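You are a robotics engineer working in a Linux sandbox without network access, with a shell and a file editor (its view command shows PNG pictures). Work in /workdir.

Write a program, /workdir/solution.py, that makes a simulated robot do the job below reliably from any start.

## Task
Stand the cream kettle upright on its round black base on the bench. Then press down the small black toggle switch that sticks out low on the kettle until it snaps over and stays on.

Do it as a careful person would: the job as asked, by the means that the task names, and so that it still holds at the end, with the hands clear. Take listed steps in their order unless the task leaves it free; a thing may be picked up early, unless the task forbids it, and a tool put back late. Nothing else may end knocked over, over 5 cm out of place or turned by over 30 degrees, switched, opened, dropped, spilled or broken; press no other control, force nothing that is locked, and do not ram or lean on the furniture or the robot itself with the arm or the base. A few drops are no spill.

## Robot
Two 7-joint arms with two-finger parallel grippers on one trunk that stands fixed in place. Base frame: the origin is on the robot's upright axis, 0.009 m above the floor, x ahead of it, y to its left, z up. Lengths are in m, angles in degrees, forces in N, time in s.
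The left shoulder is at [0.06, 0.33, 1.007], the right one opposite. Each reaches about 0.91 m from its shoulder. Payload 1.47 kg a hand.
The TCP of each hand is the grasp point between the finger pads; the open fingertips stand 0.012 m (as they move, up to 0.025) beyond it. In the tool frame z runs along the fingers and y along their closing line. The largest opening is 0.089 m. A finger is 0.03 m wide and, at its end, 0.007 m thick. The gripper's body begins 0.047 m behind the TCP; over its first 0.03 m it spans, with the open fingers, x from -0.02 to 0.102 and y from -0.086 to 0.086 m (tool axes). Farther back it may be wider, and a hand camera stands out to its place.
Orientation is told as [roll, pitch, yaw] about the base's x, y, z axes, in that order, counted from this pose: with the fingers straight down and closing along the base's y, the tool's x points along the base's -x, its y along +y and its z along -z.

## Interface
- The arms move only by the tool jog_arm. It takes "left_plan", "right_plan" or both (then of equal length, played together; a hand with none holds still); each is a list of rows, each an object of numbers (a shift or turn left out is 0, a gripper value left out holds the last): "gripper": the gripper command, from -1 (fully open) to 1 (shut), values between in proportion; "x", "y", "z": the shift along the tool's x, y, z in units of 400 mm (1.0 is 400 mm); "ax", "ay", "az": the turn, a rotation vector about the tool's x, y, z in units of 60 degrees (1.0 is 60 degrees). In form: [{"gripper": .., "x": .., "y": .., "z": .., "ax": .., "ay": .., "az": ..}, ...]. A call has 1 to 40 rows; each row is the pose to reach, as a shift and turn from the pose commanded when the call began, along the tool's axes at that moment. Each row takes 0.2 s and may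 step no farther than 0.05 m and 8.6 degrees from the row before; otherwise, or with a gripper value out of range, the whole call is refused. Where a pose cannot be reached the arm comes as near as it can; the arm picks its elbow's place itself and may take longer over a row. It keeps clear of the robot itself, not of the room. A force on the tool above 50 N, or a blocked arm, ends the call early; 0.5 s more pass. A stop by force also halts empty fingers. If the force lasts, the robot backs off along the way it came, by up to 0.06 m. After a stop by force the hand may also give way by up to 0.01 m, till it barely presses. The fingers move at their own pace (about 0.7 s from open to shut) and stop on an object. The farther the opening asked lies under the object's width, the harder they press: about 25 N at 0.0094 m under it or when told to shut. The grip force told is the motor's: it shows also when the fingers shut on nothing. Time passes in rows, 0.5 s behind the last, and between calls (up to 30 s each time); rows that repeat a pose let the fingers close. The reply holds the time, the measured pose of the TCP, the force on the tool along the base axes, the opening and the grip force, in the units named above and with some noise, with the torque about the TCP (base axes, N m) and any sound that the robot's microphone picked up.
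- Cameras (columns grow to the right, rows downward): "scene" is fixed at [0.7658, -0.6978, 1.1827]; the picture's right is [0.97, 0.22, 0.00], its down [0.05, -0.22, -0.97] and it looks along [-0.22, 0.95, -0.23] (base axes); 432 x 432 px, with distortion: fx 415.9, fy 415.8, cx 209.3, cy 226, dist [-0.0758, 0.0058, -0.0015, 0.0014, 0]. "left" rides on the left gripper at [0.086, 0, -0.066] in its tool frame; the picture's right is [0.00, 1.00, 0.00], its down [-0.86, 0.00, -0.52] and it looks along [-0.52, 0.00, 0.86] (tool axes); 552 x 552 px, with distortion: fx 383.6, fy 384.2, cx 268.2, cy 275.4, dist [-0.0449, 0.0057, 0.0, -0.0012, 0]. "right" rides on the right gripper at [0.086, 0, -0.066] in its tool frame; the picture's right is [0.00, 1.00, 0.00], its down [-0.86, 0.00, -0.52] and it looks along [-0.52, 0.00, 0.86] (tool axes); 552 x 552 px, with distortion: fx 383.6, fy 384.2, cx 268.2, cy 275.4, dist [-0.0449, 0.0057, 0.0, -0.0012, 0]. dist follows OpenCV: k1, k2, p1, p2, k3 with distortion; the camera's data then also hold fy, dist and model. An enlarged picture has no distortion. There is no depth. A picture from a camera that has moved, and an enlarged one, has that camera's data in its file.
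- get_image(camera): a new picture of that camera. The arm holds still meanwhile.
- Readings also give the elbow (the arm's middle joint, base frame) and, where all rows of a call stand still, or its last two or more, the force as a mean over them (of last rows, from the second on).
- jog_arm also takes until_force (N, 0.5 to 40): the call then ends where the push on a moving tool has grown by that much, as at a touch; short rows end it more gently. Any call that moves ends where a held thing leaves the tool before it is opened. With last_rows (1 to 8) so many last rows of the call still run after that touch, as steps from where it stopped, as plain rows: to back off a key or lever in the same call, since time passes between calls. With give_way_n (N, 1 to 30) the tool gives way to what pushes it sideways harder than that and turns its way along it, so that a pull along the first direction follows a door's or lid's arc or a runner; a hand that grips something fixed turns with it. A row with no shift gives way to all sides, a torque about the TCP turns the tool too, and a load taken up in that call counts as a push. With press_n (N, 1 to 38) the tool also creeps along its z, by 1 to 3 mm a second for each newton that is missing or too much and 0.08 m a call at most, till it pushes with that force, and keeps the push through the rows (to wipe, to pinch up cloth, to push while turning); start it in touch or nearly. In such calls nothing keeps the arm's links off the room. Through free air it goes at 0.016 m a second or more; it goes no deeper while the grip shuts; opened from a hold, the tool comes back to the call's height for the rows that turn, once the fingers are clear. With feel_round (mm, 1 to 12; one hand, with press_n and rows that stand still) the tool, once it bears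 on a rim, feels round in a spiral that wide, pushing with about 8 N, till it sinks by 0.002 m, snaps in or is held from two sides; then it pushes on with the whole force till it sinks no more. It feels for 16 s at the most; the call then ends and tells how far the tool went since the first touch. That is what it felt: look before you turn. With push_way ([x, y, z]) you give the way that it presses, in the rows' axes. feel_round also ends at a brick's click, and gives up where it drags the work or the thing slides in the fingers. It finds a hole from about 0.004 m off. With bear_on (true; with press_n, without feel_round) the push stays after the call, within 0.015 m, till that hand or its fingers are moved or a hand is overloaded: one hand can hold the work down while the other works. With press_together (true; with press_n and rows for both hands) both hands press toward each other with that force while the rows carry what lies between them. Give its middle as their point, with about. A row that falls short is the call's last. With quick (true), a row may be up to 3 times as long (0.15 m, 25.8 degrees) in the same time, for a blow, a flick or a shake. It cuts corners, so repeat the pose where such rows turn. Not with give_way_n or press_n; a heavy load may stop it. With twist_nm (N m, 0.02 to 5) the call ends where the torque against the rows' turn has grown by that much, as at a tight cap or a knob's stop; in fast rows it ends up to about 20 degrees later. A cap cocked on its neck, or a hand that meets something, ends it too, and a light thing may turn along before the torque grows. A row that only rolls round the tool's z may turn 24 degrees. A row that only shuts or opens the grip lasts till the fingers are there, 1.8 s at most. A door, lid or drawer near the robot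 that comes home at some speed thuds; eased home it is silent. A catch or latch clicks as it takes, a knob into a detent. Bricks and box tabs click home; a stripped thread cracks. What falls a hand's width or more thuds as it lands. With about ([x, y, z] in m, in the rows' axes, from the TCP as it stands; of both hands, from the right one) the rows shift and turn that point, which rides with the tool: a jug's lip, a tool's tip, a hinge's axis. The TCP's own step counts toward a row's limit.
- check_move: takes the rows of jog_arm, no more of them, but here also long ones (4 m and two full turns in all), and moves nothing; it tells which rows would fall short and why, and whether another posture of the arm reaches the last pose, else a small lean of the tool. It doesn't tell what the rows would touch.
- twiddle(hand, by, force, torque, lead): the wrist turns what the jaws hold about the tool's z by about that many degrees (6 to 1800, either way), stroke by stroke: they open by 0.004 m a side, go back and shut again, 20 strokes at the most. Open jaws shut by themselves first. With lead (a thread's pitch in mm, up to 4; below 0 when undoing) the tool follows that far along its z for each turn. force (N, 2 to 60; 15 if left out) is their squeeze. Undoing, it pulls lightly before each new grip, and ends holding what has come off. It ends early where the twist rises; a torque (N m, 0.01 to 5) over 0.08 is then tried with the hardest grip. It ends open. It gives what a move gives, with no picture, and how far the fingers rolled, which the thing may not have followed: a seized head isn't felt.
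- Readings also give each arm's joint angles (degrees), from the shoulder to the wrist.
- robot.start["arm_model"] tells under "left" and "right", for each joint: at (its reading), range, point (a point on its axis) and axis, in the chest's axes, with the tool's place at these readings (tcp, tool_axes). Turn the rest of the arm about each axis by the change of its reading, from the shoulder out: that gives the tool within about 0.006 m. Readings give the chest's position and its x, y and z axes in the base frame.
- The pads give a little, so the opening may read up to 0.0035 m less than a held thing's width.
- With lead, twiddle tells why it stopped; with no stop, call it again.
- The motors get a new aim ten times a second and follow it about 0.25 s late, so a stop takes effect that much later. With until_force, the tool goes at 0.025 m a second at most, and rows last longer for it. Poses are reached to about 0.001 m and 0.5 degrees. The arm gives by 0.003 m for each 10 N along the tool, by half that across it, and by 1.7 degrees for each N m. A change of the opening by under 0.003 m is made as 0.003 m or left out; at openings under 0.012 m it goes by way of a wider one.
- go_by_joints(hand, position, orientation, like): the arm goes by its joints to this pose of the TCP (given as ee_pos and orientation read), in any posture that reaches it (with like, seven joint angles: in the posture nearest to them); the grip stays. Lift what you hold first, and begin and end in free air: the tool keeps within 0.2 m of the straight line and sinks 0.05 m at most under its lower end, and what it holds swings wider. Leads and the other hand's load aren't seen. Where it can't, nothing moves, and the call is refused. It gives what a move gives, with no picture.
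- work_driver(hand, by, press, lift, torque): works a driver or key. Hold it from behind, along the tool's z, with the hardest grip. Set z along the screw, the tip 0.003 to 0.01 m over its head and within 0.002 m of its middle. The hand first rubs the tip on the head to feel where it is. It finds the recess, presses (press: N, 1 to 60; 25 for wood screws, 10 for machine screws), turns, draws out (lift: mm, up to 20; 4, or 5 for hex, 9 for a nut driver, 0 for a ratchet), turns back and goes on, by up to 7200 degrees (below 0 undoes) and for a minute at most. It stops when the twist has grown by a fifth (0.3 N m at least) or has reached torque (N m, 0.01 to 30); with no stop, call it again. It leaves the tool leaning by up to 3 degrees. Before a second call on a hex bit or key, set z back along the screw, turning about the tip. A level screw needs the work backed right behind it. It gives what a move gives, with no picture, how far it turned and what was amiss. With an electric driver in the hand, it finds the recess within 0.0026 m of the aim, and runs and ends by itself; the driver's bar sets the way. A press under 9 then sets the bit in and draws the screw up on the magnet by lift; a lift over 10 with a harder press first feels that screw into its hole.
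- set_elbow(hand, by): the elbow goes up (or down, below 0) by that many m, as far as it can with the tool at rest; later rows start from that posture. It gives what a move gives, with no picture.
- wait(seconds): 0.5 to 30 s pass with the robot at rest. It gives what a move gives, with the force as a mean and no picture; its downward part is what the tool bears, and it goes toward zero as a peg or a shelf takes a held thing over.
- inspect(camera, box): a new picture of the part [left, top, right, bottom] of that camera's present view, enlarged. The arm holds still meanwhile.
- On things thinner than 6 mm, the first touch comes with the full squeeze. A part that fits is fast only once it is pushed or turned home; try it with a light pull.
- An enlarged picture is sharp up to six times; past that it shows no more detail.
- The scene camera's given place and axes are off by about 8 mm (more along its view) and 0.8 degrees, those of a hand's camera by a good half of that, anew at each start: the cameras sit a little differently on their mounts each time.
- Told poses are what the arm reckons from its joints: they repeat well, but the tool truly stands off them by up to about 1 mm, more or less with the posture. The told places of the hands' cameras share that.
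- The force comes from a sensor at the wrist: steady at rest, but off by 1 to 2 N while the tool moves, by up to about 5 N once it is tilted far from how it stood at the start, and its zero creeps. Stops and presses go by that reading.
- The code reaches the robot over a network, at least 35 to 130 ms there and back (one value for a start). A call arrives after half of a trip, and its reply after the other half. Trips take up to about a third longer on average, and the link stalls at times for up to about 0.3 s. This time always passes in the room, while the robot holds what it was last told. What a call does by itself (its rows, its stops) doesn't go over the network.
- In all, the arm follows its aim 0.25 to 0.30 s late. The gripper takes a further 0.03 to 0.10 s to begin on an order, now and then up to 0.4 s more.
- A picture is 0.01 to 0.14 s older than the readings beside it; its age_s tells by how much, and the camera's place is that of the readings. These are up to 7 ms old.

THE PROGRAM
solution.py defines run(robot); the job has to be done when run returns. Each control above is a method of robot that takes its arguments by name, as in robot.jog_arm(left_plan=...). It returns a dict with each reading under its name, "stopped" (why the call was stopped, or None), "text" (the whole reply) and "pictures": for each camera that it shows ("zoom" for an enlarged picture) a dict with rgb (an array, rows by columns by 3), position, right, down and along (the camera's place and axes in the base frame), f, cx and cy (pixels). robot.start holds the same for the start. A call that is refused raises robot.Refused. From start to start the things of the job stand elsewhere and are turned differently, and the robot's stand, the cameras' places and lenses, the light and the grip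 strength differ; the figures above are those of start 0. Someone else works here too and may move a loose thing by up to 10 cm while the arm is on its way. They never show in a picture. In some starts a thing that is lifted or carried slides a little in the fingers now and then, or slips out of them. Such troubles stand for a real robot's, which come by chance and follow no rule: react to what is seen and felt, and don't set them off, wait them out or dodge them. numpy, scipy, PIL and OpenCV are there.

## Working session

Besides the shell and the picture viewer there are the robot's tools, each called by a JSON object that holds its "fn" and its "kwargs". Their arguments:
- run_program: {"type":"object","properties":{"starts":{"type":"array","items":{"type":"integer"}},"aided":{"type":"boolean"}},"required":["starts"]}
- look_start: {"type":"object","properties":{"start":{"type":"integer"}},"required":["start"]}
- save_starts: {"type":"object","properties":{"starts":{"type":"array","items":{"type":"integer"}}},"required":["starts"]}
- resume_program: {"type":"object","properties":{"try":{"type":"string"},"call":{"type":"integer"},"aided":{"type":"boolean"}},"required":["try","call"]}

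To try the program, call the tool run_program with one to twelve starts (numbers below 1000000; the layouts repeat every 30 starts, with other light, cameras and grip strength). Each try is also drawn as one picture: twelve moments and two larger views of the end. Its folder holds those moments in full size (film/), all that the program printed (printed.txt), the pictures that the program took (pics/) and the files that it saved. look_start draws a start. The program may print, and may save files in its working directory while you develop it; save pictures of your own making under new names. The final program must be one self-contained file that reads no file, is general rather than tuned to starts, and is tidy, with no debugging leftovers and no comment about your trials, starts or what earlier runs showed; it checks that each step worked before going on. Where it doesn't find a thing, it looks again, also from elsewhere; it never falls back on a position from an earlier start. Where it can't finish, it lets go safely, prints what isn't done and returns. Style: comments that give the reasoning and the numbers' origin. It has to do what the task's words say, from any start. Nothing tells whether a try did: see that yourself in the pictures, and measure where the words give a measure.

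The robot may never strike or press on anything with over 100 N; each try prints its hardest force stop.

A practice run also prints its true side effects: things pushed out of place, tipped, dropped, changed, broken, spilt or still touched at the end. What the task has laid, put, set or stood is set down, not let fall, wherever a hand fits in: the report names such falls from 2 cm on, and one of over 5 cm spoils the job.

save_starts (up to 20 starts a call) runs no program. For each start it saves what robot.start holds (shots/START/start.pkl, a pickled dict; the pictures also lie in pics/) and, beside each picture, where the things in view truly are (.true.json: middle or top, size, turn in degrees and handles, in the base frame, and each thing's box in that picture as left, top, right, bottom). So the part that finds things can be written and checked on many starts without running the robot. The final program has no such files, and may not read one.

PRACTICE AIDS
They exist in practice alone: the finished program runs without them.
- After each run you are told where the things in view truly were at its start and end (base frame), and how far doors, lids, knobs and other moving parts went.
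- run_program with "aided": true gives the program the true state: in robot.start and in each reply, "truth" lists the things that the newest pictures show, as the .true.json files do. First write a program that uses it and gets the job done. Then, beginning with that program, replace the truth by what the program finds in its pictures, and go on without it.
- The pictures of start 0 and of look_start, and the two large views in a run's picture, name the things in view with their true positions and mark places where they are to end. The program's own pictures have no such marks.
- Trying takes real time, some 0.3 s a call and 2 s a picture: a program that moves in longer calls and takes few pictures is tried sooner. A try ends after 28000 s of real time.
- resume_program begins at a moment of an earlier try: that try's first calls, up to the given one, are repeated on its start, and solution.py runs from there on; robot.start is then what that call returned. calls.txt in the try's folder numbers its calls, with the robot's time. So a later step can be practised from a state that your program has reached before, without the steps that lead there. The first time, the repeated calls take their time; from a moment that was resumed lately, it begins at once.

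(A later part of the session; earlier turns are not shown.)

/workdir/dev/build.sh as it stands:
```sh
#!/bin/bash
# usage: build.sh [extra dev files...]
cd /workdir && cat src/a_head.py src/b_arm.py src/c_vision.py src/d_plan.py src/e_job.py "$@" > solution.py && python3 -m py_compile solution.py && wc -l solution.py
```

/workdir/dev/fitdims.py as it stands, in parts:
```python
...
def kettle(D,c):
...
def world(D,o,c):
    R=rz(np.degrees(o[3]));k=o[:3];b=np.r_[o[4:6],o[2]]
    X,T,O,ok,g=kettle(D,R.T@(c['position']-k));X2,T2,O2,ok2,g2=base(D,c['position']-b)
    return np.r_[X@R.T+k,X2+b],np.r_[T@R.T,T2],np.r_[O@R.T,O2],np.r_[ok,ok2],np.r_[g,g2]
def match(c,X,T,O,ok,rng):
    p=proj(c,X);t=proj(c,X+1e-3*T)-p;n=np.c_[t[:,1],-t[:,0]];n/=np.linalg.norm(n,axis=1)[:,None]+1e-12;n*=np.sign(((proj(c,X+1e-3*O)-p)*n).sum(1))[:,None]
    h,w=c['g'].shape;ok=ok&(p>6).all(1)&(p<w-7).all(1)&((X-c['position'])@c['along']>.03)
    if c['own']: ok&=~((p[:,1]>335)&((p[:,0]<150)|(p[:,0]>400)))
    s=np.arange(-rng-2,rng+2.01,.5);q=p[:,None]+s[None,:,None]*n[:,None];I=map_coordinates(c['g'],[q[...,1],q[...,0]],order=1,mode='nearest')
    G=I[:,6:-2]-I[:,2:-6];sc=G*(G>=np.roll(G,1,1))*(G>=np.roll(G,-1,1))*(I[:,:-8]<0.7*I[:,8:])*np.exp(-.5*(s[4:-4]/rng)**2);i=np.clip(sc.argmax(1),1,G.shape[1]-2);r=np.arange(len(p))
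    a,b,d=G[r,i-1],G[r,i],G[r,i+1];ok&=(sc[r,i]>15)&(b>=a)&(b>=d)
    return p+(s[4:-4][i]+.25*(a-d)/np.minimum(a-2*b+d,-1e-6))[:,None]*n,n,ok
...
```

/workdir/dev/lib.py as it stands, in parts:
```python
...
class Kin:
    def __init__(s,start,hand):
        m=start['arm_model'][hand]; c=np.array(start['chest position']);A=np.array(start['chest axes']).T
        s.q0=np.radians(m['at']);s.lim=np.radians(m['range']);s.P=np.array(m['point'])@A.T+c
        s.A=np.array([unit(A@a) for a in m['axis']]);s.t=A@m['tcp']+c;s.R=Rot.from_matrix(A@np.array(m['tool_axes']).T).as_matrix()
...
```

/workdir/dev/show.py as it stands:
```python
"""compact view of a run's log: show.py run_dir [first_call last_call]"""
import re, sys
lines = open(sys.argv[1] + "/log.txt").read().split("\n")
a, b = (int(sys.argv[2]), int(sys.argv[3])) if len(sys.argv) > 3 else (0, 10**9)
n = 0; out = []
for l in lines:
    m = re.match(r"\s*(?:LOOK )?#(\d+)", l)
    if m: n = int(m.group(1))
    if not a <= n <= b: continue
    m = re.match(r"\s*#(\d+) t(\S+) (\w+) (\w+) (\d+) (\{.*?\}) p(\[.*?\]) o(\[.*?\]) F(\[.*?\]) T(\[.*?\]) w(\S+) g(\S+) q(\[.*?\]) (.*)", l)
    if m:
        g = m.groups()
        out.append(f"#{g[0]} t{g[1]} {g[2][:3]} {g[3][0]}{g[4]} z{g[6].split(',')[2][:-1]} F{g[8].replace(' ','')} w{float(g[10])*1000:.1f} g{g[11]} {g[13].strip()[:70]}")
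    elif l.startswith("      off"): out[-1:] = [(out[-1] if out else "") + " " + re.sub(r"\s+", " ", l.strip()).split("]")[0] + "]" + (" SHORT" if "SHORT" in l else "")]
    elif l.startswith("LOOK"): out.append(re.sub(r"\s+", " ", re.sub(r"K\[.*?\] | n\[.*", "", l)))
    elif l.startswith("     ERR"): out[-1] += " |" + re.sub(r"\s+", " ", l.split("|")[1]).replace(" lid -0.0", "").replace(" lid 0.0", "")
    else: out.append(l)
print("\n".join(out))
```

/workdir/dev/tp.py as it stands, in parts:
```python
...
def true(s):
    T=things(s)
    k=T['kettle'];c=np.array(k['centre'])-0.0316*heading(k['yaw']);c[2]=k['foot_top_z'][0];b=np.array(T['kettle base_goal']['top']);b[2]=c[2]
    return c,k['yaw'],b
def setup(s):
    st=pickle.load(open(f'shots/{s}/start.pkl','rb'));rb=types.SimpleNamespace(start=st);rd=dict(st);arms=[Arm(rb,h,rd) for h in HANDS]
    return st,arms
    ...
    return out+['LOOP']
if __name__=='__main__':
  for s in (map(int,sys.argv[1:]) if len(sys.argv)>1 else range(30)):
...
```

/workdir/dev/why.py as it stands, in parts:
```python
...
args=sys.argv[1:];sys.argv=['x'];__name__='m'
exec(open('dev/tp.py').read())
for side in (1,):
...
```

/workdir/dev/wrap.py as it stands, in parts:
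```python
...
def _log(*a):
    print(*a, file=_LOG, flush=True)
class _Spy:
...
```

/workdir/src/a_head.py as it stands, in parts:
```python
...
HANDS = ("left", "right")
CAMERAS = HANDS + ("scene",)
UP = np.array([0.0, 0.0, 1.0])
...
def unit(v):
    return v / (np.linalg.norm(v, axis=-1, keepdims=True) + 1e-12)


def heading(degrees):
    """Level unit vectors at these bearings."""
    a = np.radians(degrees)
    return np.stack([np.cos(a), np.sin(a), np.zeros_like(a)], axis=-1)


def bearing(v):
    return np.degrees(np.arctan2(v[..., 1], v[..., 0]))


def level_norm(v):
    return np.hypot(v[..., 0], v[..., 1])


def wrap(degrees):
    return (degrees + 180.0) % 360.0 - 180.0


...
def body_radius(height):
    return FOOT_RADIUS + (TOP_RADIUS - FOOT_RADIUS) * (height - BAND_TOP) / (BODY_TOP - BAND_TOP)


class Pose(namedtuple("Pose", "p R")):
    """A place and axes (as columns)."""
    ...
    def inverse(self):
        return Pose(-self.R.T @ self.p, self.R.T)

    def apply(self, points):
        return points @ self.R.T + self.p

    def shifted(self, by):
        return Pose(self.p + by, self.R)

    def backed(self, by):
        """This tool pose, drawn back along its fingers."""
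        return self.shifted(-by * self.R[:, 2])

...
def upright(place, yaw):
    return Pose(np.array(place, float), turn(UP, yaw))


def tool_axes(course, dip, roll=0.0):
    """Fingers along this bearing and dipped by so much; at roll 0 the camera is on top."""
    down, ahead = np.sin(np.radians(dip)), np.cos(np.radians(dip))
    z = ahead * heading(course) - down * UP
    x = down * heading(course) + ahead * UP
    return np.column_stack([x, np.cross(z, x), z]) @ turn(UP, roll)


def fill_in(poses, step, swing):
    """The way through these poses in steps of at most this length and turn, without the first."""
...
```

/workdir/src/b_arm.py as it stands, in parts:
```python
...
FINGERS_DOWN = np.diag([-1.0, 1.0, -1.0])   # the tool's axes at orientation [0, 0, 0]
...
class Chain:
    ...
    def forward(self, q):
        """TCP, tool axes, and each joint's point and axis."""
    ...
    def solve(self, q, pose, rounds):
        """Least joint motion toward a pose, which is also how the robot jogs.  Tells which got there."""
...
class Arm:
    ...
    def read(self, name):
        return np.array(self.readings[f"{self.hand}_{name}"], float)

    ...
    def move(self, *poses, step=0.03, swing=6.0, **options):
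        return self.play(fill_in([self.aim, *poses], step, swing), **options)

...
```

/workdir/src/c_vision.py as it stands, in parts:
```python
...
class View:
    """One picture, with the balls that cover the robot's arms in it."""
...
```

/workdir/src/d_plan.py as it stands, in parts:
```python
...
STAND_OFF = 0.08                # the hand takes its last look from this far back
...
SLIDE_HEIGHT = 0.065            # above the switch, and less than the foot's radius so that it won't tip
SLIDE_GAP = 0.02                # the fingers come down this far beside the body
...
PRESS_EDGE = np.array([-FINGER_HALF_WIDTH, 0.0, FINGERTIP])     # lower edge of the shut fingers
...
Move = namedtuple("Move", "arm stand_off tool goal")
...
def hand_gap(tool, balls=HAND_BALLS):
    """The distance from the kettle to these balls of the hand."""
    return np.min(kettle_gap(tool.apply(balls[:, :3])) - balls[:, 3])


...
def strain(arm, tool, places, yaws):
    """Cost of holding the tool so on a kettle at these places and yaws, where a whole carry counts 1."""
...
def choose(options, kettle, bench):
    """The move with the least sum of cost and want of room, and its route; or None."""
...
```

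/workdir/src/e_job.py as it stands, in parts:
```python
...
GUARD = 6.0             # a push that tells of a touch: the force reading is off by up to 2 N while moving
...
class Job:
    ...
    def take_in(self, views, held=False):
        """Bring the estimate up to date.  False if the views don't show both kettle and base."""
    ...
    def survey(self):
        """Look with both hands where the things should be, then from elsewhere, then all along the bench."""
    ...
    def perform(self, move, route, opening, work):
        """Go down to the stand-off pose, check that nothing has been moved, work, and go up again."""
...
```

```bash
cd /workdir && python3 dev/show.py runs/011_start11 20 125 | grep -v " wai "
```

```text
LOOK #22 5v 0.1s ok yaw -85.0 tilt 0.0 rel[192. 480.8 -0.6] sw -0.1 seated False sup [0.92, 0.98, 0.87, 0.92] | true rel[193.3 481.5 0.6] tilt 0 sw -0.0
#24 t41.4 jog l3 z 0.9821 F[-1.5,-0.3,0.6] w60.0 g0.1  off [-1.2 -1.1 0.4]
LOOK #29 5v 0.1s ok yaw -85.1 tilt 0.0 rel[191.8 480.5 -0.3] sw -0.1 seated False sup [0.94, 0.82, 0.86, 0.92] | true rel[193.3 481.5 0.6] tilt 0 sw -0.0
#30 t43.5 jog l4 z 0.9819 F[-0.3,-1.1,0.3] w41.4 g25.4  off [-1.3 -1.4 0.2]
#32 t45.5 jog l4 z 0.9828 F[-2.3,0.3,-5.8] w40.3 g21.9 stopped in row 4 (left hand): the arm was blocked; the commanded pose  off [ -0.5 -1.5 -36.2] SHORT
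#34 t48.1 jog l4 z 0.9828 F[-1.7,0.0,0.3] w60.0 g0.0  off [-0.1 0.1 0. ]
#35 t52.1 jog l4 z 0.9811 F[-2.1,0.3,-0.1] w60.0 g0.1  off [-0.8 0.7 0.8]
#36 t62.0 jog l8 z 1.2088 F[-2.0,0.0,-0.3] w60.0 g0.0  off [ 1.2 -6.2 1.6]
TROUBLE the carry was stopped
#37 t66.2 go_ l0 z 1.2191 F[-1.0,-0.2,-0.3] w60.0 g0.0 
#38 t68.6 go_ r0 z 1.2179 F[0.1,-0.1,0.0] w88.9 g0.0 
LOOK #44 6v 0.2s ok yaw -86.7 tilt 0.1 rel[196.8 478.3 -0. ] sw -0.3 seated False sup [0.88, 0.96, 0.9, 0.95] | true rel[197.3 480.5 0.6] tilt 0 sw 0.0
PLAN slide left goal [867.  52. 857.] yaw -87 course 69 dip 30 room 0.93 q[ 18.  26. -28.  73.  56.  35.  38.]
#45 t71.1 go_ r0 z 1.2308 F[0.2,-0.4,0.1] w88.9 g0.1 
#46 t73.1 jog l4 z 1.2192 F[-0.9,-0.2,-0.1] w0.0 g21.7  off [-0.2 0.4 0.1]
#47 t76.0 go_ l0 z 1.207 F[-1.5,-0.7,0.5] w0.0 g21.4 
LOOK #52 5v 0.1s ok yaw -86.7 tilt 0.1 rel[196.7 478.6 -0.1] sw -0.4 seated False sup [0.88, 0.94, 0.87, 0.9] | true rel[197.3 480.5 0.6] tilt 0 sw 0.0
#53 t86.9 jog l9 z 0.9681 F[-1.5,-0.1,0.1] w0.0 g21.6  off [ 0.7 -0.4 0.3]
LOOK #58 5v 0.1s ok yaw -86.7 tilt 0.0 rel[196.9 478.5 -0.2] sw -0.3 seated False sup [0.89, 0.94, 0.85, 0.89] | true rel[197.2 480.6 0.6] tilt 0 sw 0.0
#59 t91.3 jog l3 z 0.9281 F[-1.7,-0.1,0.3] w0.0 g21.1  off [ 1.4 -0.6 0.6]
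#60 t98.7 jog l6 z 0.9293 F[-1.0,2.0,-0.3] w0.0 g21.2  off [1. 0.3 1.1]
#61 t99.6 jog l1 z 0.9301 F[-1.8,0.4,-0.5] w0.0 g21.3  off [ 1.3 -0.2 0.8]
#62 t103.4 jog l3 z 0.9689 F[-1.5,-0.1,0.0] w0.0 g21.3  off [ 1. -0.4 0.4]
#63 t113.8 jog l9 z 1.2064 F[-1.5,-0.1,0.0] w0.0 g21.8  off [0.2 0.5 0. ]
#64 t116.6 go_ l0 z 1.2225 F[-0.8,-0.1,0.2] w0.0 g20.8 
#65 t118.0 go_ r0 z 1.209 F[0.2,-0.2,-0.1] w88.9 g0.1 
LOOK #71 6v 0.2s ok yaw -82.3 tilt 0.1 rel[149.1 336.8 0.2] sw -0.3 seated False sup [0.85, 0.94, 0.92, 0.94] | true rel[149.9 338.4 0.6] tilt 0 sw 0.0
PLAN carry right goal [ 717. -284.  873.] yaw -100 course 90 dip 10 room 0.79 q[ 68.  34. -75.  91. -60. -18. 118.]
#72 t120.5 go_ l0 z 1.2232 F[-0.5,-0.2,0.0] w0.0 g21.7 
#73 t122.2 jog r4 z 1.2093 F[0.1,-0.4,-0.1] w60.0 g0.1  off [-0.3 -0.2 0.3]
#74 t125.2 go_ r0 z 1.2068 F[-0.1,-0.5,-0.5] w60.0 g0.1 
LOOK #80 6v 0.2s ok yaw -82.2 tilt 0.1 rel[148.9 336.9 0.2] sw -0.2 seated False sup [0.88, 0.97, 0.9, 0.93] | true rel[149.9 338.3 0.6] tilt 0 sw 0.0
#81 t135.2 jog r8 z 0.9964 F[0.1,-0.7,0.1] w60.0 g0.1  off [-0. 0.5 -0. ]
LOOK #86 5v 0.2s ok yaw -82.2 tilt 0.1 rel[149.1 337.2 0.1] sw -0.4 seated False sup [0.86, 0.97, 0.9, 0.87] | true rel[149.9 338.4 0.6] tilt 0 sw 0.0
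#88 t140.6 jog r3 z 0.982 F[0.2,-0.9,0.0] w60.0 g0.0  off [ 0. 1. -0.4]
LOOK #93 5v 0.1s ok yaw -82.2 tilt 0.0 rel[149. 336.9 0.3] sw -0.1 seated False sup [0.85, 0.93, 0.9, 0.87] | true rel[149.8 338.3 0.6] tilt 0 sw 0.0
#94 t143.0 jog r4 z 0.9822 F[0.5,-2.7,-0.2] w41.4 g26.0  off [ 0.5 -0. -0.2]
#96 t145.3 jog r4 z 1.0179 F[0.0,-0.9,-14.0] w41.4 g25.6  off [ 0.2 0. -1.2]
LOOK #102 5v 0.2s ok yaw -82.4 tilt 2.2 rel[149.2 341.5 40.9] sw -0.3 seated False sup [0.86, 0.91, 0.9, 0.91] | true rel[149.6 342.1 40.9] tilt 2 sw 0.0
#104 t154.1 jog r16 z 1.0203 F[0.1,-0.6,-13.8] w41.4 g25.8  off [0.8 0.6 0.2]
LOOK #110 5v 0.2s ok yaw -89.1 tilt 0.3 rel[ 91.5 209.9 37.9] sw -0.3 seated False sup [0.92, 0.94, 0.82, 0.96] | true rel[ 91.9 210.9 37.7] tilt 0 sw 0.0
#112 t167.2 jog r24 z 1.0187 F[0.0,-0.6,-14.3] w42.2 g26.2  off [ 1.4 -1.2 -0.9]
LOOK #118 5v 0.1s ok yaw -100.0 tilt 0.3 rel[ 0.8 -1.9 35.5] sw 0.6 seated False sup [0.77, 0.86, 0.82, 0.91] | true rel[ 1.1 -1.3 35.4] tilt 0 sw 0.0
#120 t170.1 jog r1 z 1.0104 F[0.1,-0.7,-13.9] w42.2 g26.0  off [ 1.4 -1.1 -1.1]
```

View /workdir/runs/011_start12/film.png

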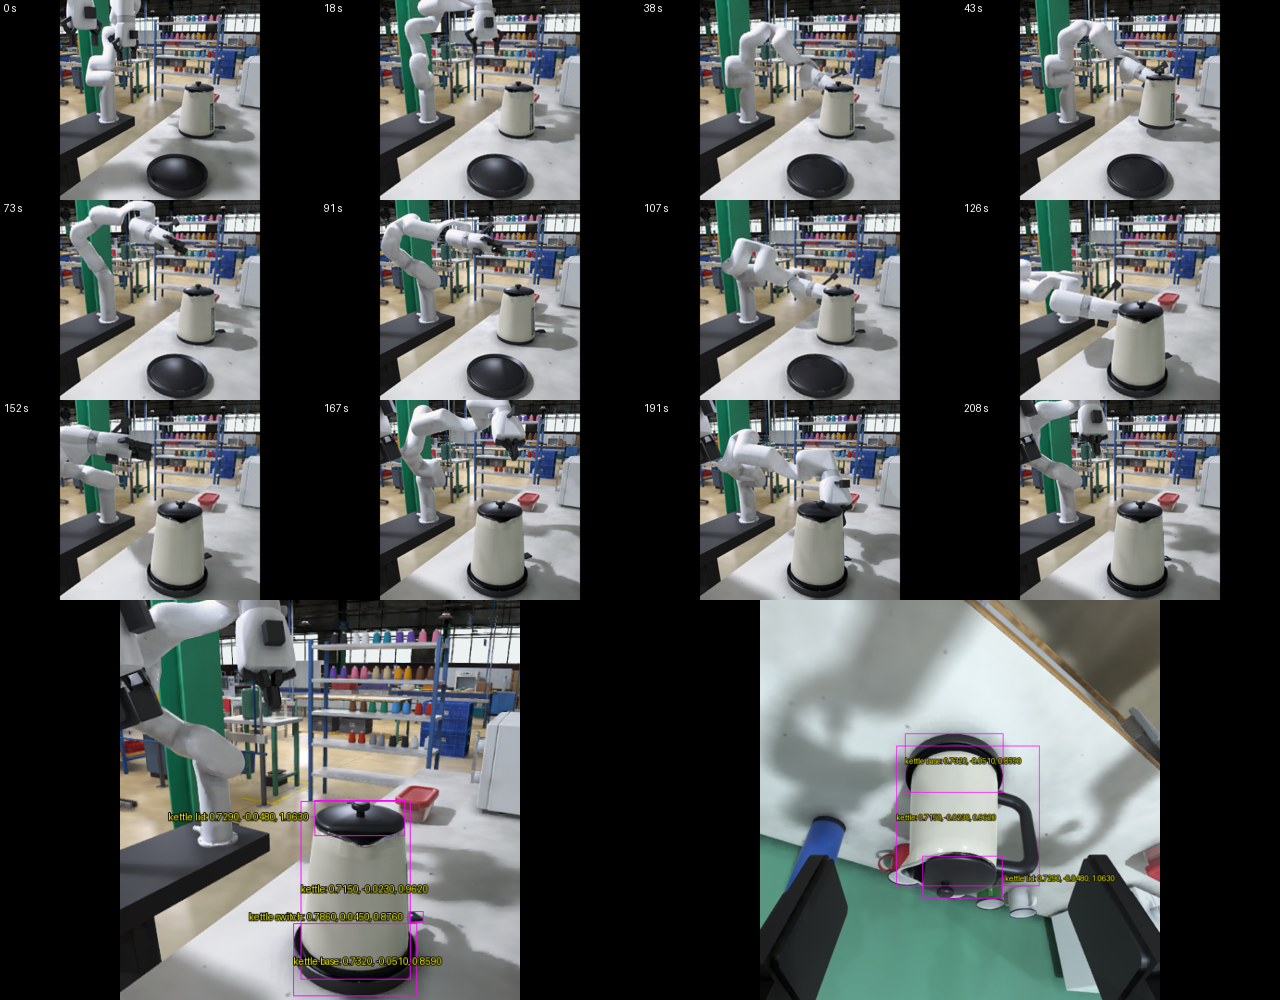

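```bash
cd /workdir && cat > dev/torq.py <<'E'
import sys,re,glob
sys.argv=sys.argv[:1]
exec(open('dev/tp.py').read().split("if __name__")[0])
st,arms=setup(0);print(st['arm_model']['left'])
def torques(ch,q,F,T,mh):
    tcp,R,P,A=ch.forward(q[None]);tcp,R,P,A=tcp[0],R[0],P[0],A[0];z=R[:,2]
    M=[(1,1.87,P[1]+.44*(P[2]-P[1])),(2,1.64,P[3]),(3,1.73,P[3]+.37*(P[5]-P[3])),(4,1.32,P[5]-.026*A[4]*np.sign(A[4]@(P[5]-P[3]))),(5,1.33,P[6]-.064*z),(6,mh,tcp-.12*z)]
    out=[]
    for j in range(7):
        m=sum(np.cross(c-P[j],-9.81*w*UP) for i,w,c in M if i>=j)+np.cross(tcp-P[j],F)+T
        out.append(m@A[j])
    return np.array(out)
for d in sorted(glob.glob('runs/011*')):
    s=int(d.split('start')[1]);st,arms=setup(s)
    L=open(d+'/log.txt').read().split('\n')
    for i,l in enumerate(L):
        m=re.match(r"\s*#(\d+) t(\S+) (\w+) (\w+) (\d+) (\{.*?\}) p(\[.*?\]) o(\[.*?\]) F(\[.*?\]) T(\[.*?\]) w(\S+) g(\S+) q(\[.*?\]) (.*)", l)
        if not m: continue
        g=m.groups();F=np.array(eval(g[8]));T=np.array(eval(g[9]));q=np.radians(eval(g[12]))
        if g[2]=='jog_arm' and (F[2]<-10 or 'blocked' in l):
            ch=arms[HANDS.index(g[3])].chain
            print(s,g[0],g[3][0],F[2],g[12],torques(ch,q,F,T,1.3).round(1),L[i+1].split(']')[0].strip())
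E
OMP_NUM_THREADS=1 python3 dev/torq.py
```

```text
{'at': [67.83, -27.17, -26.38, 107.16, -11.79, 97.38, -137.52], 'range': [[-175.0, 175.0], [-116.0, 118.0], [-175.0, 175.0], [-3.0, 181.0], [-175.0, 175.0], [-95.0, 178.0], [-175.0, 175.0]], 'point': [[0.06, 0.33, 0.0], [0.06, 0.33, 0.0], [0.0095, 0.4539, 0.2607], [0.0469, 0.424, 0.2821], [0.3009, 0.2128, 0.4014], [0.3009, 0.2128, 0.4014], [0.3569, 0.1615, 0.3044]], 'axis': [[0.0, 0.0, -1.0], [0.9261, 0.3774, 0.0], [0.1724, -0.4229, -0.8896], [0.6805, 0.7041, -0.2029], [-0.7313, 0.6698, -0.1285], [0.6754, 0.7374, -0.0002], [0.0002, 0.0002, 1.0]], 'slides': [False, False, False, False, False, False, False], 'tcp': [0.3569, 0.1615, 0.1546], 'tool_axes': [[-1.0, 0.0002, 0.0002], [0.0002, 1.0, -0.0002], [-0.0002, -0.0002, -1.0]]}
0 33 r -14.1 [45, 64, -44, 55, 133, 40, -76] [ 0.1 49.4 12.4 19.9 -2.2 -0.8 -1.4] off [ 1.  -0.4 -3.7
0 41 r -14.3 [51, 50, -47, 80, 138, 45, -88] [ 0.1 42.5 14.7 20.5 -2.5 -1.8 -1.4] off [ 0.2  0.1 -0.1
0 49 r -14.0 [52, 28, -57, 115, 137, 53, -104] [ 0.2 27.  11.1 20.8 -2.6 -3.  -1.4] off [-0.9  0.  -0.9
0 57 r -13.7 [51, 29, -57, 115, 138, 54, -104] [ 0.4 27.1 11.6 20.4 -2.7 -2.9 -1.4] off [-1.2  0.6 -0.2
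11 32 l -5.8 [12, 71, 23, 40, -136, 35, 94] [ 0.4 45.7 -4.4 19.7  0.9 -1.7  1. ] off [ -0.5  -1.5 -36.2
11 96 r -14.0 [44, 70, -65, 64, -26, -20, 109] [-0.6 47.9 16.8 13.7 -6.   1.6 -1.5] off [ 0.2  0.  -1.2
11 104 r -13.8 [58, 72, -84, 100, -22, -39, 114] [-0.4 34.5 25.5  8.  -6.8  1.  -1.4] off [0.8 0.6 0.2
11 112 r -14.3 [54, 72, -91, 128, -21, -61, 108] [-0.3 24.3 24.8  6.9 -6.9  1.5 -1.5] off [ 1.4 -1.2 -0.9
11 120 r -13.9 [54, 73, -90, 128, -19, -62, 108] [-0.4 24.5 24.7  6.4 -6.8  1.5 -1.5] off [ 1.4 -1.1 -1.1
12 32 l -12.5 [35, 22, -60, 131, -42, -46, 69] [-0.2 23.5  7.  18.1 -4.3  5.1 -1.4] off [-0.2  1.3 -1.2
12 40 l -13.4 [56, 21, -67, 137, -21, -38, 56] [ 0.4 19.   8.7 19.1 -3.6  5.5 -1.2] off [-0.4 50.4 -1.3
12 84 l -12.9 [-117, -56, 98, 136, -15, -60, 88] [  0.1 -21.   20.4  11.   -6.    3.1  -1.4] off [ 0.9 -0.9  0.4
12 92 l -11.8 [-81, -82, 93, 105, 11, 24, 100] [  0.2 -26.   30.3   3.5  -1.6   2.   -1.2] off [ -0.8  -2.9 -19.7
19 33 l -12.4 [-146, -61, 102, 87, 126, 96, -76] [  0.4 -35.7  20.1  10.9  -4.7  -0.5  -1.3] off [ 0.8 -0.4 -0.5
19 41 l -11.9 [-103, -40, 122, 108, 104, -22, -28] [ -0.1 -24.2  16.4  17.2   2.4   3.6  -1.3] off [0.3 0.1 0.4
19 88 r -14.9 [14, 60, 59, 68, -121, 47, 61] [ -2.3  45.  -18.8  16.2   2.8   1.2   1.5] off [ 0.1 -0.  -2.3
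19 96 r -16.0 [-19, 47, 36, 76, -124, -38, 56] [ -1.5  40.  -15.2  19.7  -4.4   1.8   1.5] off [-1.2  0.1 -0.6
19 104 r -15.9 [-19, 48, 36, 76, -124, -38, 55] [ -1.5  40.2 -15.4  19.5  -4.3   1.9   1.5] off [-1.   0.2 -0.6
8 33 r -14.2 [-8, 59, 76, 91, -129, 74, 71] [ -0.9  35.1 -22.7  12.8   4.3   0.2   1.3] off [ 1.3  0.3 -1.4
8 41 r -14.2 [-34, 58, 84, 108, -134, 55, 67] [ -0.4  25.7 -25.2  13.1   3.3   0.4   1.4] off [ 1.7  0.1 -0.
8 49 r -14.0 [-44, 46, 39, 81, -126, -46, 50] [ -0.   36.1 -14.4  18.2  -4.5   2.1   1.4] off [ 0.4 -0.   0.6
8 57 r -14.1 [-43, 48, 39, 80, -126, -46, 49] [ -0.   36.7 -14.9  18.   -4.5   2.2   1.4] off [0.  0.4 0.9
```

```bash
cd /workdir && cat > dev/pred.py <<'E'
import sys,re,glob
pat=sys.argv[1];sys.argv=sys.argv[:1]
exec(open('dev/tp.py').read().split("if __name")[0])
for d in sorted(glob.glob(pat)):
    s=int(d.split('start')[1])
    if s==17: continue
    st,arms=setup(s%30)
    L=open(d+'/log.txt').read().split('\n');last={}
    for i,l in enumerate(L):
        if l.startswith('PLAN'): print(s,l[:12],l[l.index('q['):])
        m=re.match(r"\s*#(\d+) t(\S+) (\w+) (\w+) (\d+) (\{.*?\}) p(\[.*?\]) o(\[.*?\]) F(\[.*?\]) T(\[.*?\]) w(\S+) g(\S+) q(\[.*?\]) (.*)", l)
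        if not m: continue
        g=m.groups();q=np.radians(eval(g[12]));ch=arms[HANDS.index(g[3])].chain
        pose=Pose(np.array(eval(g[6])),Rotation.from_euler('xyz',eval(g[7]),degrees=True).as_matrix()@FINGERS_DOWN)
        if g[2]=='jog_arm' and g[3] in last and np.linalg.norm(pose.p-last[g[3]][1].p)>0.05:
            qq=last[g[3]][0][None]
            for p in fill_in([last[g[3]][1],pose],0.01,3): qq,_=ch.solve(qq,p,6)
            print('  ',g[0],g[3][0],'%.2f'%np.linalg.norm(pose.p-last[g[3]][1].p),np.degrees(last[g[3]][0]).round().astype(int),g[12],np.degrees(qq[0]-q).round().astype(int))
        last[g[3]]=(q,pose)
E
OMP_NUM_THREADS=1 python3 dev/pred.py 'runs/011*'
```

```text
0 PLAN carry r q[ 64.  29. -56.  86. 112.  44. -70.]
   18 r 0.22 [ 61  27 -53  86 111  43 -71] [51, 48, -43, 84, 137, 50, -92] [ 1  1 -1  0  1  0  0]
   25 r 0.08 [ 51  48 -43  84 137  50 -92] [44, 65, -41, 55, 136, 40, -81] [ 0  1 -1  0  1  0  0]
   41 r 0.09 [ 45  64 -43  55 133  40 -76] [51, 50, -47, 80, 138, 45, -88] [-1 -1  2  0 -1 -1 -1]
   49 r 0.25 [ 51  50 -47  80 138  45 -88] [52, 28, -57, 115, 137, 53, -104] [ 0  1 -1  0  0  1  0]
   72 r 0.08 [  49   31  -55  116  140   56 -106] [54, 15, -61, 130, 133, 56, -114] [ 0  1 -1  0  0  0  0]
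   73 r 0.21 [  54   15  -61  130  133   56 -114] [58, -28, -47, 125, 95, 10, -92] [0 1 0 0 0 0 0]
0 PLAN press r q[ 132.   37. -150.  123.   56.   66.  -63.]
   91 r 0.23 [ 130   37 -149  122   57   66  -63] [130, 15, -128, 139, 79, 30, -91] [ 1  0 -1  0  0  0  0]
   97 r 0.07 [ 130   15 -128  139   79   30  -91] [135, -10, -122, 130, 75, 7, -94] [-2 -1  2  1 -1  0  0]
   100 r 0.08 [ 133  -10 -120  131   75    7  -95] [130, 17, -128, 138, 78, 32, -89] [-2  0  1  0  1  1  0]
   106 r 0.22 [ 130   17 -128  138   78   32  -89] [130, 38, -149, 123, 58, 67, -64] [0 0 0 0 0 0 0]
11 PLAN carry l q[-108.  -57.   96.   89.   -4.  -10.   33.]
   17 l 0.23 [   4   26   26   81 -120   38   86] [10, 48, 22, 78, -142, 51, 108] [-1  0  0  1  0  0  0]
   24 l 0.08 [  10   48   22   79 -142   50  108] [12, 70, 23, 40, -138, 36, 94] [0 0 0 1 0 1 0]
   35 l 0.08 [  12   70   23   40 -135   35   92] [11, 48, 20, 78, -139, 48, 109] [-1  0  1  0  0  0  0]
   36 l 0.23 [  11   48   20   78 -139   48  109] [7, 26, 23, 79, -115, 37, 85] [-1  0  1  0  0  0  0]
11 PLAN slide l q[ 18.  26. -28.  73.  56.  35.  38.]
   53 l 0.24 [ 19  27 -30  72  56  36  38] [8, 45, -11, 73, 87, 19, 1] [ 1  1 -2  0  1  1  0]
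   59 l 0.08 [  8  45 -11  73  87  19   1] [8, 69, -17, 42, 75, 22, 23] [ 0  0  0  0  1  1 -1]
   60 l 0.17 [  8  69 -17  42  75  22  23] [25, 59, -15, 60, 80, 7, 20] [ 0  0  1  0  0 -1  1]
   62 l 0.08 [ 23  59 -14  58  82   8  18] [22, 40, -8, 80, 101, 5, -8] [-2  0  1  0  0 -1  0]
   63 l 0.24 [ 22  40  -8  80 101   5  -8] [40, 18, -34, 87, 44, 20, 52] [ 1  0 -1  0  1  1 -1]
11 PLAN carry r q[ 68.  34. -75.  91. -60. -18. 118.]
   81 r 0.22 [ 68  32 -72  93 -52 -16 108] [64, 75, -80, 94, -17, -34, 113] [ 0 -1  1  0  0  0 -2]
   88 r 0.08 [ 64  75 -80  94 -17 -34 113] [45, 77, -70, 64, -19, -22, 111] [ 0  0 -2  0 -2  0  3]
   104 r 0.15 [ 44  70 -65  64 -26 -20 109] [58, 72, -84, 100, -22, -39, 114] [ 0 -3  4  0  3  1 -7]
   112 r 0.24 [ 58  72 -84 100 -22 -39 114] [54, 72, -91, 128, -21, -61, 108] [0 0 0 0 0 0 1]
   135 r 0.08 [ 54  74 -88 129 -16 -62 108] [65, 74, -92, 146, -18, -69, 107] [ 0  0  0  0  0  1 -1]
   136 r 0.21 [ 65  74 -92 146 -18 -69 107] [79, 57, -131, 135, -62, -59, 122] [ 0  0  0  0 -1  0  0]
11 PLAN press r q[ 122.   50. -147.  127.   53.   61.  -42.]
   154 r 0.23 [ 120   51 -146  127   55   63  -43] [118, 35, -117, 144, 87, 27, -69] [0 0 0 0 0 0 0]
   160 r 0.07 [ 118   35 -117  144   87   27  -69] [90, 23, -85, 133, 99, 16, -82] [ 0  1 -1  0  0  1  0]
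   163 r 0.08 [ 89  23 -85 133  99  16 -82] [121, 34, -120, 144, 83, 26, -66] [0 0 0 0 0 0 0]
   169 r 0.22 [ 121   34 -120  144   83   26  -66] [122, 51, -147, 127, 54, 62, -42] [0 0 0 0 0 0 0]
12 PLAN carry l q[ 21. -37. -30. 144. -22.   2.  31.]
   17 l 0.20 [ 21 -37 -30 144 -23   2  31] [45, 7, -68, 148, -37, -46, 51] [-4 -1  4  1  0  1 -1]
   24 l 0.08 [ 45   7 -68 148 -37 -46  51] [32, 29, -55, 132, -37, -52, 67] [ 0  0  0  0  0 -1  0]
   40 l 0.05 [ 35  22 -59 131 -43 -46  70] [56, 21, -67, 137, -21, -38, 56] [ 1  1 -1  0 -1  0  2]
   49 l 0.08 [ 50  27 -61 138 -19 -44  59] [87, 11, -91, 154, -8, -42, 40] [ 0 -1  1  0  2  0 -2]
   50 l 0.20 [ 87  11 -91 154  -8 -42  40] [129, 29, -154, 122, -114, -30, 145] [  46    5  -21   24  103   31 -109]
12 PLAN carry l q[-78. -50.  41. 142. -65. -49. 113.]
   69 l 0.22 [-72 -46  38 143 -64 -44 109] [-108, -56, 96, 153, -10, -69, 86] [ 0 -1  0  0  0  0  1]
   76 l 0.08 [-108  -56   96  153  -10  -69   86] [-120, -61, 104, 136, -8, -63, 88] [0 0 0 0 0 0 0]
   92 l 0.29 [-117  -56   98  136  -15  -60   88] [-81, -82, 93, 105, 11, 24, 100] [ 0  0  0  0 -2  0  1]
   101 l 0.08 [-81 -83  93 106   9  23 104] [-70, -84, 91, 110, 9, 30, 104] [ 1  1  0  0 -1  0  1]
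   102 l 0.21 [-70 -84  91 110   9  30 104] [-62, -69, 73, 109, 3, 38, 87] [0 0 0 0 0 0 1]
12 PLAN press l q[-112.  -47.   81.   78.   88.   83.  -61.]
   120 l 0.23 [-112  -45   83   78   86   81  -61] [-114, -58, 100, 91, 102, 66, -78] [ 0 -1 -1  0  1  0  0]
   126 l 0.07 [-114  -58  100   91  102   66  -78] [-122, -66, 106, 78, 107, 62, -74] [ 0 -1  0  0  0  0  0]
   129 l 0.08 [-122  -66  106   78  107   62  -74] [-114, -59, 99, 91, 103, 67, -78] [ 0  1  1  0 -1 -1  0]
   135 l 0.22 [-114  -59   99   91  103   67  -78] [-112, -45, 84, 78, 86, 81, -61] [ 0  0 -1  0  0  1  0]
19 PLAN carry l q[-144.  -49.   82.   89.  117.  112.  -65.]
   18 l 0.20 [-144  -46   85   89  114  110  -66] [-149, -59, 100, 95, 123, 104, -81] [0 0 0 0 0 1 0]
   25 l 0.08 [-149  -59  100   95  123  104  -81] [-147, -63, 105, 88, 128, 96, -79] [0 0 0 0 0 0 0]
   41 l 0.13 [-147  -61  103   87  126   96  -76] [-103, -40, 122, 108, 104, -22, -28] [-1  1  2  1 -2 -1  2]
   54 l 0.08 [-95 -60 109 113 108  -6 -15] [-84, -44, 112, 121, 106, -22, -20] [0 0 0 0 1 0 0]
   55 l 0.21 [-84 -44 112 121 106 -22 -20] [-72, -6, 109, 102, 114, -55, -64] [-2  1  2  0 -1  0  0]
19 PLAN carry r q[  -8.   34.   81.   89. -100.   55.   53.]
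   73 r 0.20 [ -7  32  77  89 -98  52  53] [6, 48, 62, 91, -122, 52, 73] [0 0 0 0 0 0 0]
   80 r 0.08 [   6   48   62   91 -122   52   73] [15, 61, 56, 70, -124, 46, 65] [-1  1  2  0 -1  1  0]
   96 r 0.29 [  14   60   59   68 -121   48   61] [-19, 47, 36, 76, -124, -38, 56] [ 1 -1 -2  0  1 -1 -1]
   119 r 0.08 [ -21   49   37   79 -122  -37   50] [-32, 41, 39, 90, -120, -42, 46] [-1  1  2  0 -1  0  1]
   120 r 0.19 [ -32   41   39   90 -120  -42   46] [-28, 24, 33, 75, -126, -59, 76] [-1  0  1  0 -1  0  0]
19 PLAN press l q[-107.  -50.   79.   77.   88.   80.  -55.]
   139 l 0.23 [-107  -48   82   77   86   78  -55] [-108, -61, 98, 90, 103, 62, -71] [ 0 -1  0  0  1  0  0]
   145 l 0.08 [-108  -61   98   90  103   62  -71] [-117, -69, 104, 76, 107, 58, -66] [ 0 -1  0  0  0  0  0]
   148 l 0.08 [-117  -69  104   76  107   58  -66] [-108, -61, 97, 90, 103, 63, -70] [-1  0  1  0 -1 -1  0]
   154 l 0.22 [-108  -61   97   90  103   63  -70] [-106, -47, 82, 78, 85, 77, -54] [-1 -1 -1  0  1  1  0]
8 PLAN carry r q[ -22.   47.  105.  101. -113.   90.   60.]
   18 r 0.20 [ -24   44  103  101 -110   86   60] [-12, 54, 80, 105, -125, 82, 77] [ 0  0  1  0 -1  1  0]
   25 r 0.08 [ -12   54   80  105 -125   82   77] [-7, 61, 73, 92, -131, 75, 74] [ 0  0  1  0  0  0 -1]
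   41 r 0.08 [  -8   59   76   91 -128   75   70] [-34, 58, 84, 108, -134, 55, 67] [ 1 -2 -1 -1  1 -1  2]
   49 r 0.26 [ -34   58   84  108 -134   55   67] [-44, 46, 39, 81, -126, -46, 50] [ 2  0 -2  0  1 -1 -1]
   72 r 0.08 [ -43   48   38   82 -125  -46   46] [-52, 43, 38, 88, -125, -53, 44] [-1  0  1  0  0  0  0]
   73 r 0.19 [ -52   43   38   88 -125  -53   44] [-52, 26, 37, 74, -127, -68, 69] [ 0  0  0  0  0 -1  0]
8 PLAN press r q[-23.  48.  96.  68. -99. 105.  78.]
   91 r 0.23 [-23  44  91  68 -93 102  78] [-26, 59, 80, 84, -103, 88, 96] [0 0 0 1 0 0 0]
   97 r 0.07 [ -26   59   80   84 -103   88   96] [-24, 66, 76, 78, -108, 82, 93] [ 0 -1 -1  0  0  0  0]
   100 r 0.08 [ -25   66   76   78 -108   82   93] [-26, 59, 81, 84, -103, 89, 95] [0 0 0 0 0 0 0]
   106 r 0.22 [ -26   59   81   84 -103   89   95] [-23, 44, 91, 68, -92, 101, 78] [ 0  1  0  0 -1  1  0]
```

```bash
cd /workdir && cat > /tmp/l.py <<'E'
import sys
exec(open('dev/tp.py').read().split("if __name")[0])
for s in range(30):
    c,yaw,b=true(s);print(s,c[:2],round(yaw),b[:2],end=' | ' if s%3!=2 else '\n')
E
OMP_NUM_THREADS=1 python3 /tmp/l.py
```

```text
0 [0.74 0.16] -40 [ 0.68 -0.14] | 1 [0.77 0.08] -171 [ 0.75 -0.17] | 2 [0.7  0.21] -114 [ 0.71 -0.12]
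3 [0.77 0.3 ] -127 [ 0.64 -0.04] | 4 [0.88 0.2 ] -101 [ 0.91 -0.2 ] | 5 [0.7  0.15] -156 [ 0.78 -0.13]
6 [0.8  0.04] -173 [ 0.85 -0.23] | 7 [ 0.67 -0.01] -165 [ 0.73 -0.29] | 8 [ 0.7  -0.06] 88 [ 0.78 -0.35]
9 [0.72 0.15] -69 [ 0.77 -0.3 ] | 10 [ 0.68 -0.08] -10 [ 0.7  -0.34] | 11 [0.91 0.2 ] -85 [ 0.72 -0.28]
12 [0.66 0.27] 87 [ 0.73 -0.05] | 13 [0.68 0.18] -58 [ 0.79 -0.29] | 14 [0.76 0.08] 126 [ 0.7  -0.24]
15 [ 0.8  -0.05] -81 [ 0.58 -0.2 ] | 16 [0.81 0.11] 50 [ 0.67 -0.2 ] | 17 [0.75 0.14] -13 [ 0.68 -0.17]
18 [0.62 0.29] -74 [ 0.85 -0.09] | 19 [0.69 0.23] 37 [ 0.79 -0.12] | 20 [0.88 0.08] -164 [ 0.69 -0.17]
21 [0.69 0.08] -75 [ 0.62 -0.23] | 22 [0.62 0.17] -35 [ 0.61 -0.14] | 23 [ 0.77 -0.  ] 173 [ 0.67 -0.23]
24 [0.69 0.19] 109 [ 0.63 -0.15] | 25 [0.59 0.21] 174 [ 0.84 -0.02] | 26 [0.8  0.08] -119 [ 0.62 -0.21]
27 [ 0.72 -0.44] 37 [ 0.38 -0.66] | 28 [0.8  0.14] 170 [ 0.8  -0.23] | 29 [0.79 0.22] -137 [ 0.67 -0.15]
```

```bash
cd /workdir && cat > dev/e8.py <<'E'

def run(robot):
    job = Job(_Spy(robot)); robot = job.robot
    job.take_in([View(robot.start["pictures"][c], c, job.arms) for c in CAMERAS]); job.survey()
    C2 = 0.066 ** 2
    for hand, course, slant, length in [(0, -110, 30, 0.08), (1, 115, -40, 0.08), (1, 90, 0, 0.08), (0, -115, 50, 0.07), (1, 100, -20, 0.07)]:
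        arm = job.arms[hand]; kettle = job.world.kettle; R = body_radius(SLIDE_HEIGHT)
        bend = np.degrees(length * R * np.sin(np.radians(slant)) / C2)
        back = course + 180 + slant - kettle.yaw
        def at(k, s): return upright(k.p + s * length * np.sinc(s * bend / 360) * heading(course + s * bend / 2), k.yaw + s * bend)
        opts = []
        for aside in (-60, -45, -30, 30, 45, 60):
            A = tool_axes(back + 180 - aside, 30, np.sign(aside) * 90)
            tool = Pose(R * heading(back) + SLIDE_HEIGHT * UP - A @ PRESS_EDGE, A)
            if hand_gap(tool) > 0.003:
                opts.append((float(strain(arm, tool, kettle.p, kettle.yaw)) + abs(abs(aside) - 45) / 100, Move(arm, tool.shifted(SLIDE_GAP * heading(back)).backed(STAND_OFF), tool, at(kettle, 1))))
        plan = choose(opts, kettle, job.world.bench)
        if not plan: _log("NO PLAN"); continue
        def slide(move, k):
            beside = move.stand_off.backed(-STAND_OFF)
            arm.move(k @ beside, until_force=GUARD)
            for a, b in ((0, .5), (.5, 1)):
                arm.move(*[at(k, s) @ move.tool for s in np.linspace(a, b, 5)], until_force=15)
                job.expected = at(k, b)
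                job.take_in([View(robot.get_image(camera=c)["pictures"][c], c, job.arms) for c in CAMERAS]); n = job.world.kettle
                print(f"slant {slant} s {b}: planned turn {b*bend:.1f} shift {(at(k,b).p-k.p)[:2]*1000} got {wrap(n.yaw-k.yaw):.1f} {(n.p-k.p)[:2]*1000} contact moved {wrap(bearing(n.inverse().apply(arm.pose.apply(PRESS_EDGE)))-back):.1f} r {1000*(level_norm(n.inverse().apply(arm.pose.apply(PRESS_EDGE)))-R):.1f}")
            arm.move(at(k, 1) @ beside, at(k, 1) @ move.stand_off)
        try: job.perform(*plan, 0.0, slide)
        except Trouble as e: print(e)
        job.survey()
E
dev/build.sh dev/wrap.py dev/e8.py
```

```text
1367 solution.py
```

{"fn": "run_program", "kwargs": {"starts": [17], "aided": true}}

```text
start 17: the program ran to its end; ended at 253 s after 178 calls; force stops 0; side effects: none; picture: runs/012_start17/film.png
truly, at the start (base frame, m): kettle middle [0.778, 0.133, 0.95], turned -13.0 degrees; kettle base top [0.681, -0.169, 0.869], turned 4.0 degrees; kettle switch middle [0.779, 0.034, 0.874], turned to -0.0 degrees (shut 0.0, open 14.0); kettle lid middle [0.751, 0.14, 1.051], turned to -0.0 degrees (shut 0.0, open 82.0); kettle base middle [0.681, -0.169, 0.863], turned -176.0 degrees
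truly, at the end (base frame, m): kettle middle [0.817, 0.247, 0.95], turned -28.0 degrees; kettle base top [0.681, -0.169, 0.869], turned 4.0 degrees; kettle switch middle [0.792, 0.15, 0.874], turned to 0.0 degrees (shut 0.0, open 14.0); kettle lid middle [0.792, 0.26, 1.051], turned to -0.0 degrees (shut 0.0, open 82.0); kettle base middle [0.681, -0.169, 0.863], turned -176.0 degrees; lid middle [0.742, 0.466, 0.911], turned -91.0 degrees; lunch box middle [0.742, 0.466, 0.882], turned -91.0 degrees
truly, parts that move: kettle switch turns from 0 (shut) to 14 (open) degrees: -0 at the start, -0 to -0 on the way, 0 at the end; kettle lid turns from 0 (shut) to 82 (open) degrees: -0 at the start, -0 to -0 on the way, -0 at the end; tea bench left drawer slides from 0 (shut) to 370 (open) mm: 0 at the start, 0 to 0 on the way, 0 at the end; microwave timer dial turns from 0 (shut) to 300 (open) degrees: 0 at the start, 0 to 0 on the way, 0 at the end; microwave power dial turns from 0 (shut) to 180 (open) degrees: 180 at the start, 180 to 180 on the way, 180 at the end; tea bench right drawer slides from 0 (shut) to 370 (open) mm: 51.7 at the start, 51.7 to 51.7 on the way, 51.7 at the end
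slant 30 s 0.5: planned turn 19.2 shift [ -7.2 -39.2] got 11.2 [  1.  -27.3] contact moved 19.8 r -3.3
slant 30 s 1: planned turn 38.4 shift [ -1.1 -78.5] got 23.1 [ 11.  -49.5] contact moved 41.3 r -1.9
slant -40 s 0.5: planned turn -24.7 shift [-8.7 38.7] got -15.0 [ 1.5 30.7] contact moved -19.1 r 1.8
slant -40 s 1: planned turn -49.4 shift [-0.4 77.5] got -22.6 [ 7.9 42.7] contact moved -53.6 r 0.3
slant 0 s 0.5: planned turn 0.0 shift [ 0. 40.] got -4.2 [ 2.5 40.8] contact moved 2.6 r 1.6
slant 0 s 1: planned turn 0.0 shift [ 0. 80.] got -9.2 [ 5.7 80.9] contact moved 4.4 r 1.4
slant 50 s 0.5: planned turn 25.8 shift [ -7.3 -33.9] got 7.3 [  1.8 -13.2] contact moved 35.6 r -0.9
slant 50 s 1: planned turn 51.5 shift [  0.9 -67.7] got 9.7 [  3.2 -17. ] contact moved 79.3 r 7.0
slant -20 s 0.5: planned turn -11.5 shift [-2.6 34.8] got -7.3 [ 4.6 32.6] contact moved -9.3 r 1.0
slant -20 s 1: planned turn -23.0 shift [ 1.8 69.5] got -15.9 [14.6 61.7] contact moved -19.0 r 1.3
```

```bash
cd /workdir && cat > dev/fitpush.py <<'E'
exec(open('src/a_head.py').read())
from scipy.optimize import least_squares
R=body_radius(0.065)
def sim(yaw,way,gam,c,off):
    k=upright([0,0,0],yaw);out=[]
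    for f,g in zip(way,way[1:]):
        n=unit(k.p-f);v=g-f;depth=R-np.linalg.norm(k.p-g)
        if depth>0:
            cm=k.apply(np.array([off,0,0]));J=np.cross(UP,f-cm)/c;M=np.eye(3)+np.outer(J,J)
            F=heading(bearing(n)+np.clip(wrap(bearing(np.linalg.solve(M,v))-bearing(n)),-gam,gam));F*=depth/(n@M@F)
            y=k.yaw+np.degrees(J@F/c);k=upright(cm+F-off*heading(y),y)
        out.append(k)
    return out
D=[(-13,-110,30,.08,[11.2,1,-27.3],[23.1,11,-49.5]),(10,115,-40,.08,[-15,1.5,30.7],[-22.6,7.9,42.7]),(-12.6,90,0,.08,[-4.2,2.5,40.8],[-9.2,5.7,80.9]),(-22,-115,50,.07,[7.3,1.8,-13.2],[9.7,3.2,-17]),(-12,100,-20,.07,[-7.3,4.6,32.6],[-15.9,14.6,61.7])]
def res(x):
    r=[]
    for yaw,course,slant,L,a,b in D:
        bend=np.degrees(L*R*np.sin(np.radians(slant))/.066**2)
        way=[s*L*np.sinc(s*bend/360)*heading(course+s*bend/2)+R*heading(course+180+slant+s*bend) for s in np.linspace(0,1,21)]
        o=sim(yaw,way,*x)
        for k,m in((o[9],a),(o[19],b)): r+=list(np.r_[wrap(k.yaw-yaw),k.p[:2]*1000]-m)
    return np.array(r)
s=least_squares(res,[20,.064,.012],x_scale=[5,.01,.005]);print(s.x);print(res(s.x).reshape(-1,6).round(1))
E
python3 dev/fitpush.py; grep PLAN runs/012_start17/log.txt
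```

```text
[1.99934895e+01 6.50120346e-02 1.12230699e-02]
[[  4.2  -0.6  -6.9   3.8   1.1  -7.6]
 [  3.5   2.4  -5.6   8.8  -0.7 -13.4]
 [  1.1   1.4  -0.9   2.    3.5  -1.5]
 [ -0.8   2.3  -1.1  -3.1   1.1   2.5]
 [ -6.4  -4.4   1.  -12.   -7.2   3.8]]
PLAN slide left goal [747.  64. 860.] yaw 25 course -22 dip 30 room 1.00 q[-89. -36.  57. 112.  88.  75.   8.]
PLAN slide right goal [757. 174. 855.] yaw -39 course 20 dip 30 room 0.55 q[ 113.   42. -112.  110.   85.   45.   33.]
PLAN slide right goal [766. 218. 853.] yaw -12 course 57 dip 30 room 1.00 q[ 91.  35. -95.  96.  89.  56.  20.]
PLAN slide left goal [772. 151. 853.] yaw 30 course 2 dip 30 room 0.89 q[-82. -40.  51. 120.  87.  63.  15.]
PLAN slide right goal [776. 271. 853.] yaw -35 course 47 dip 30 room 0.60 q[100.  34. -89.  95.  77.  36.  39.]
```

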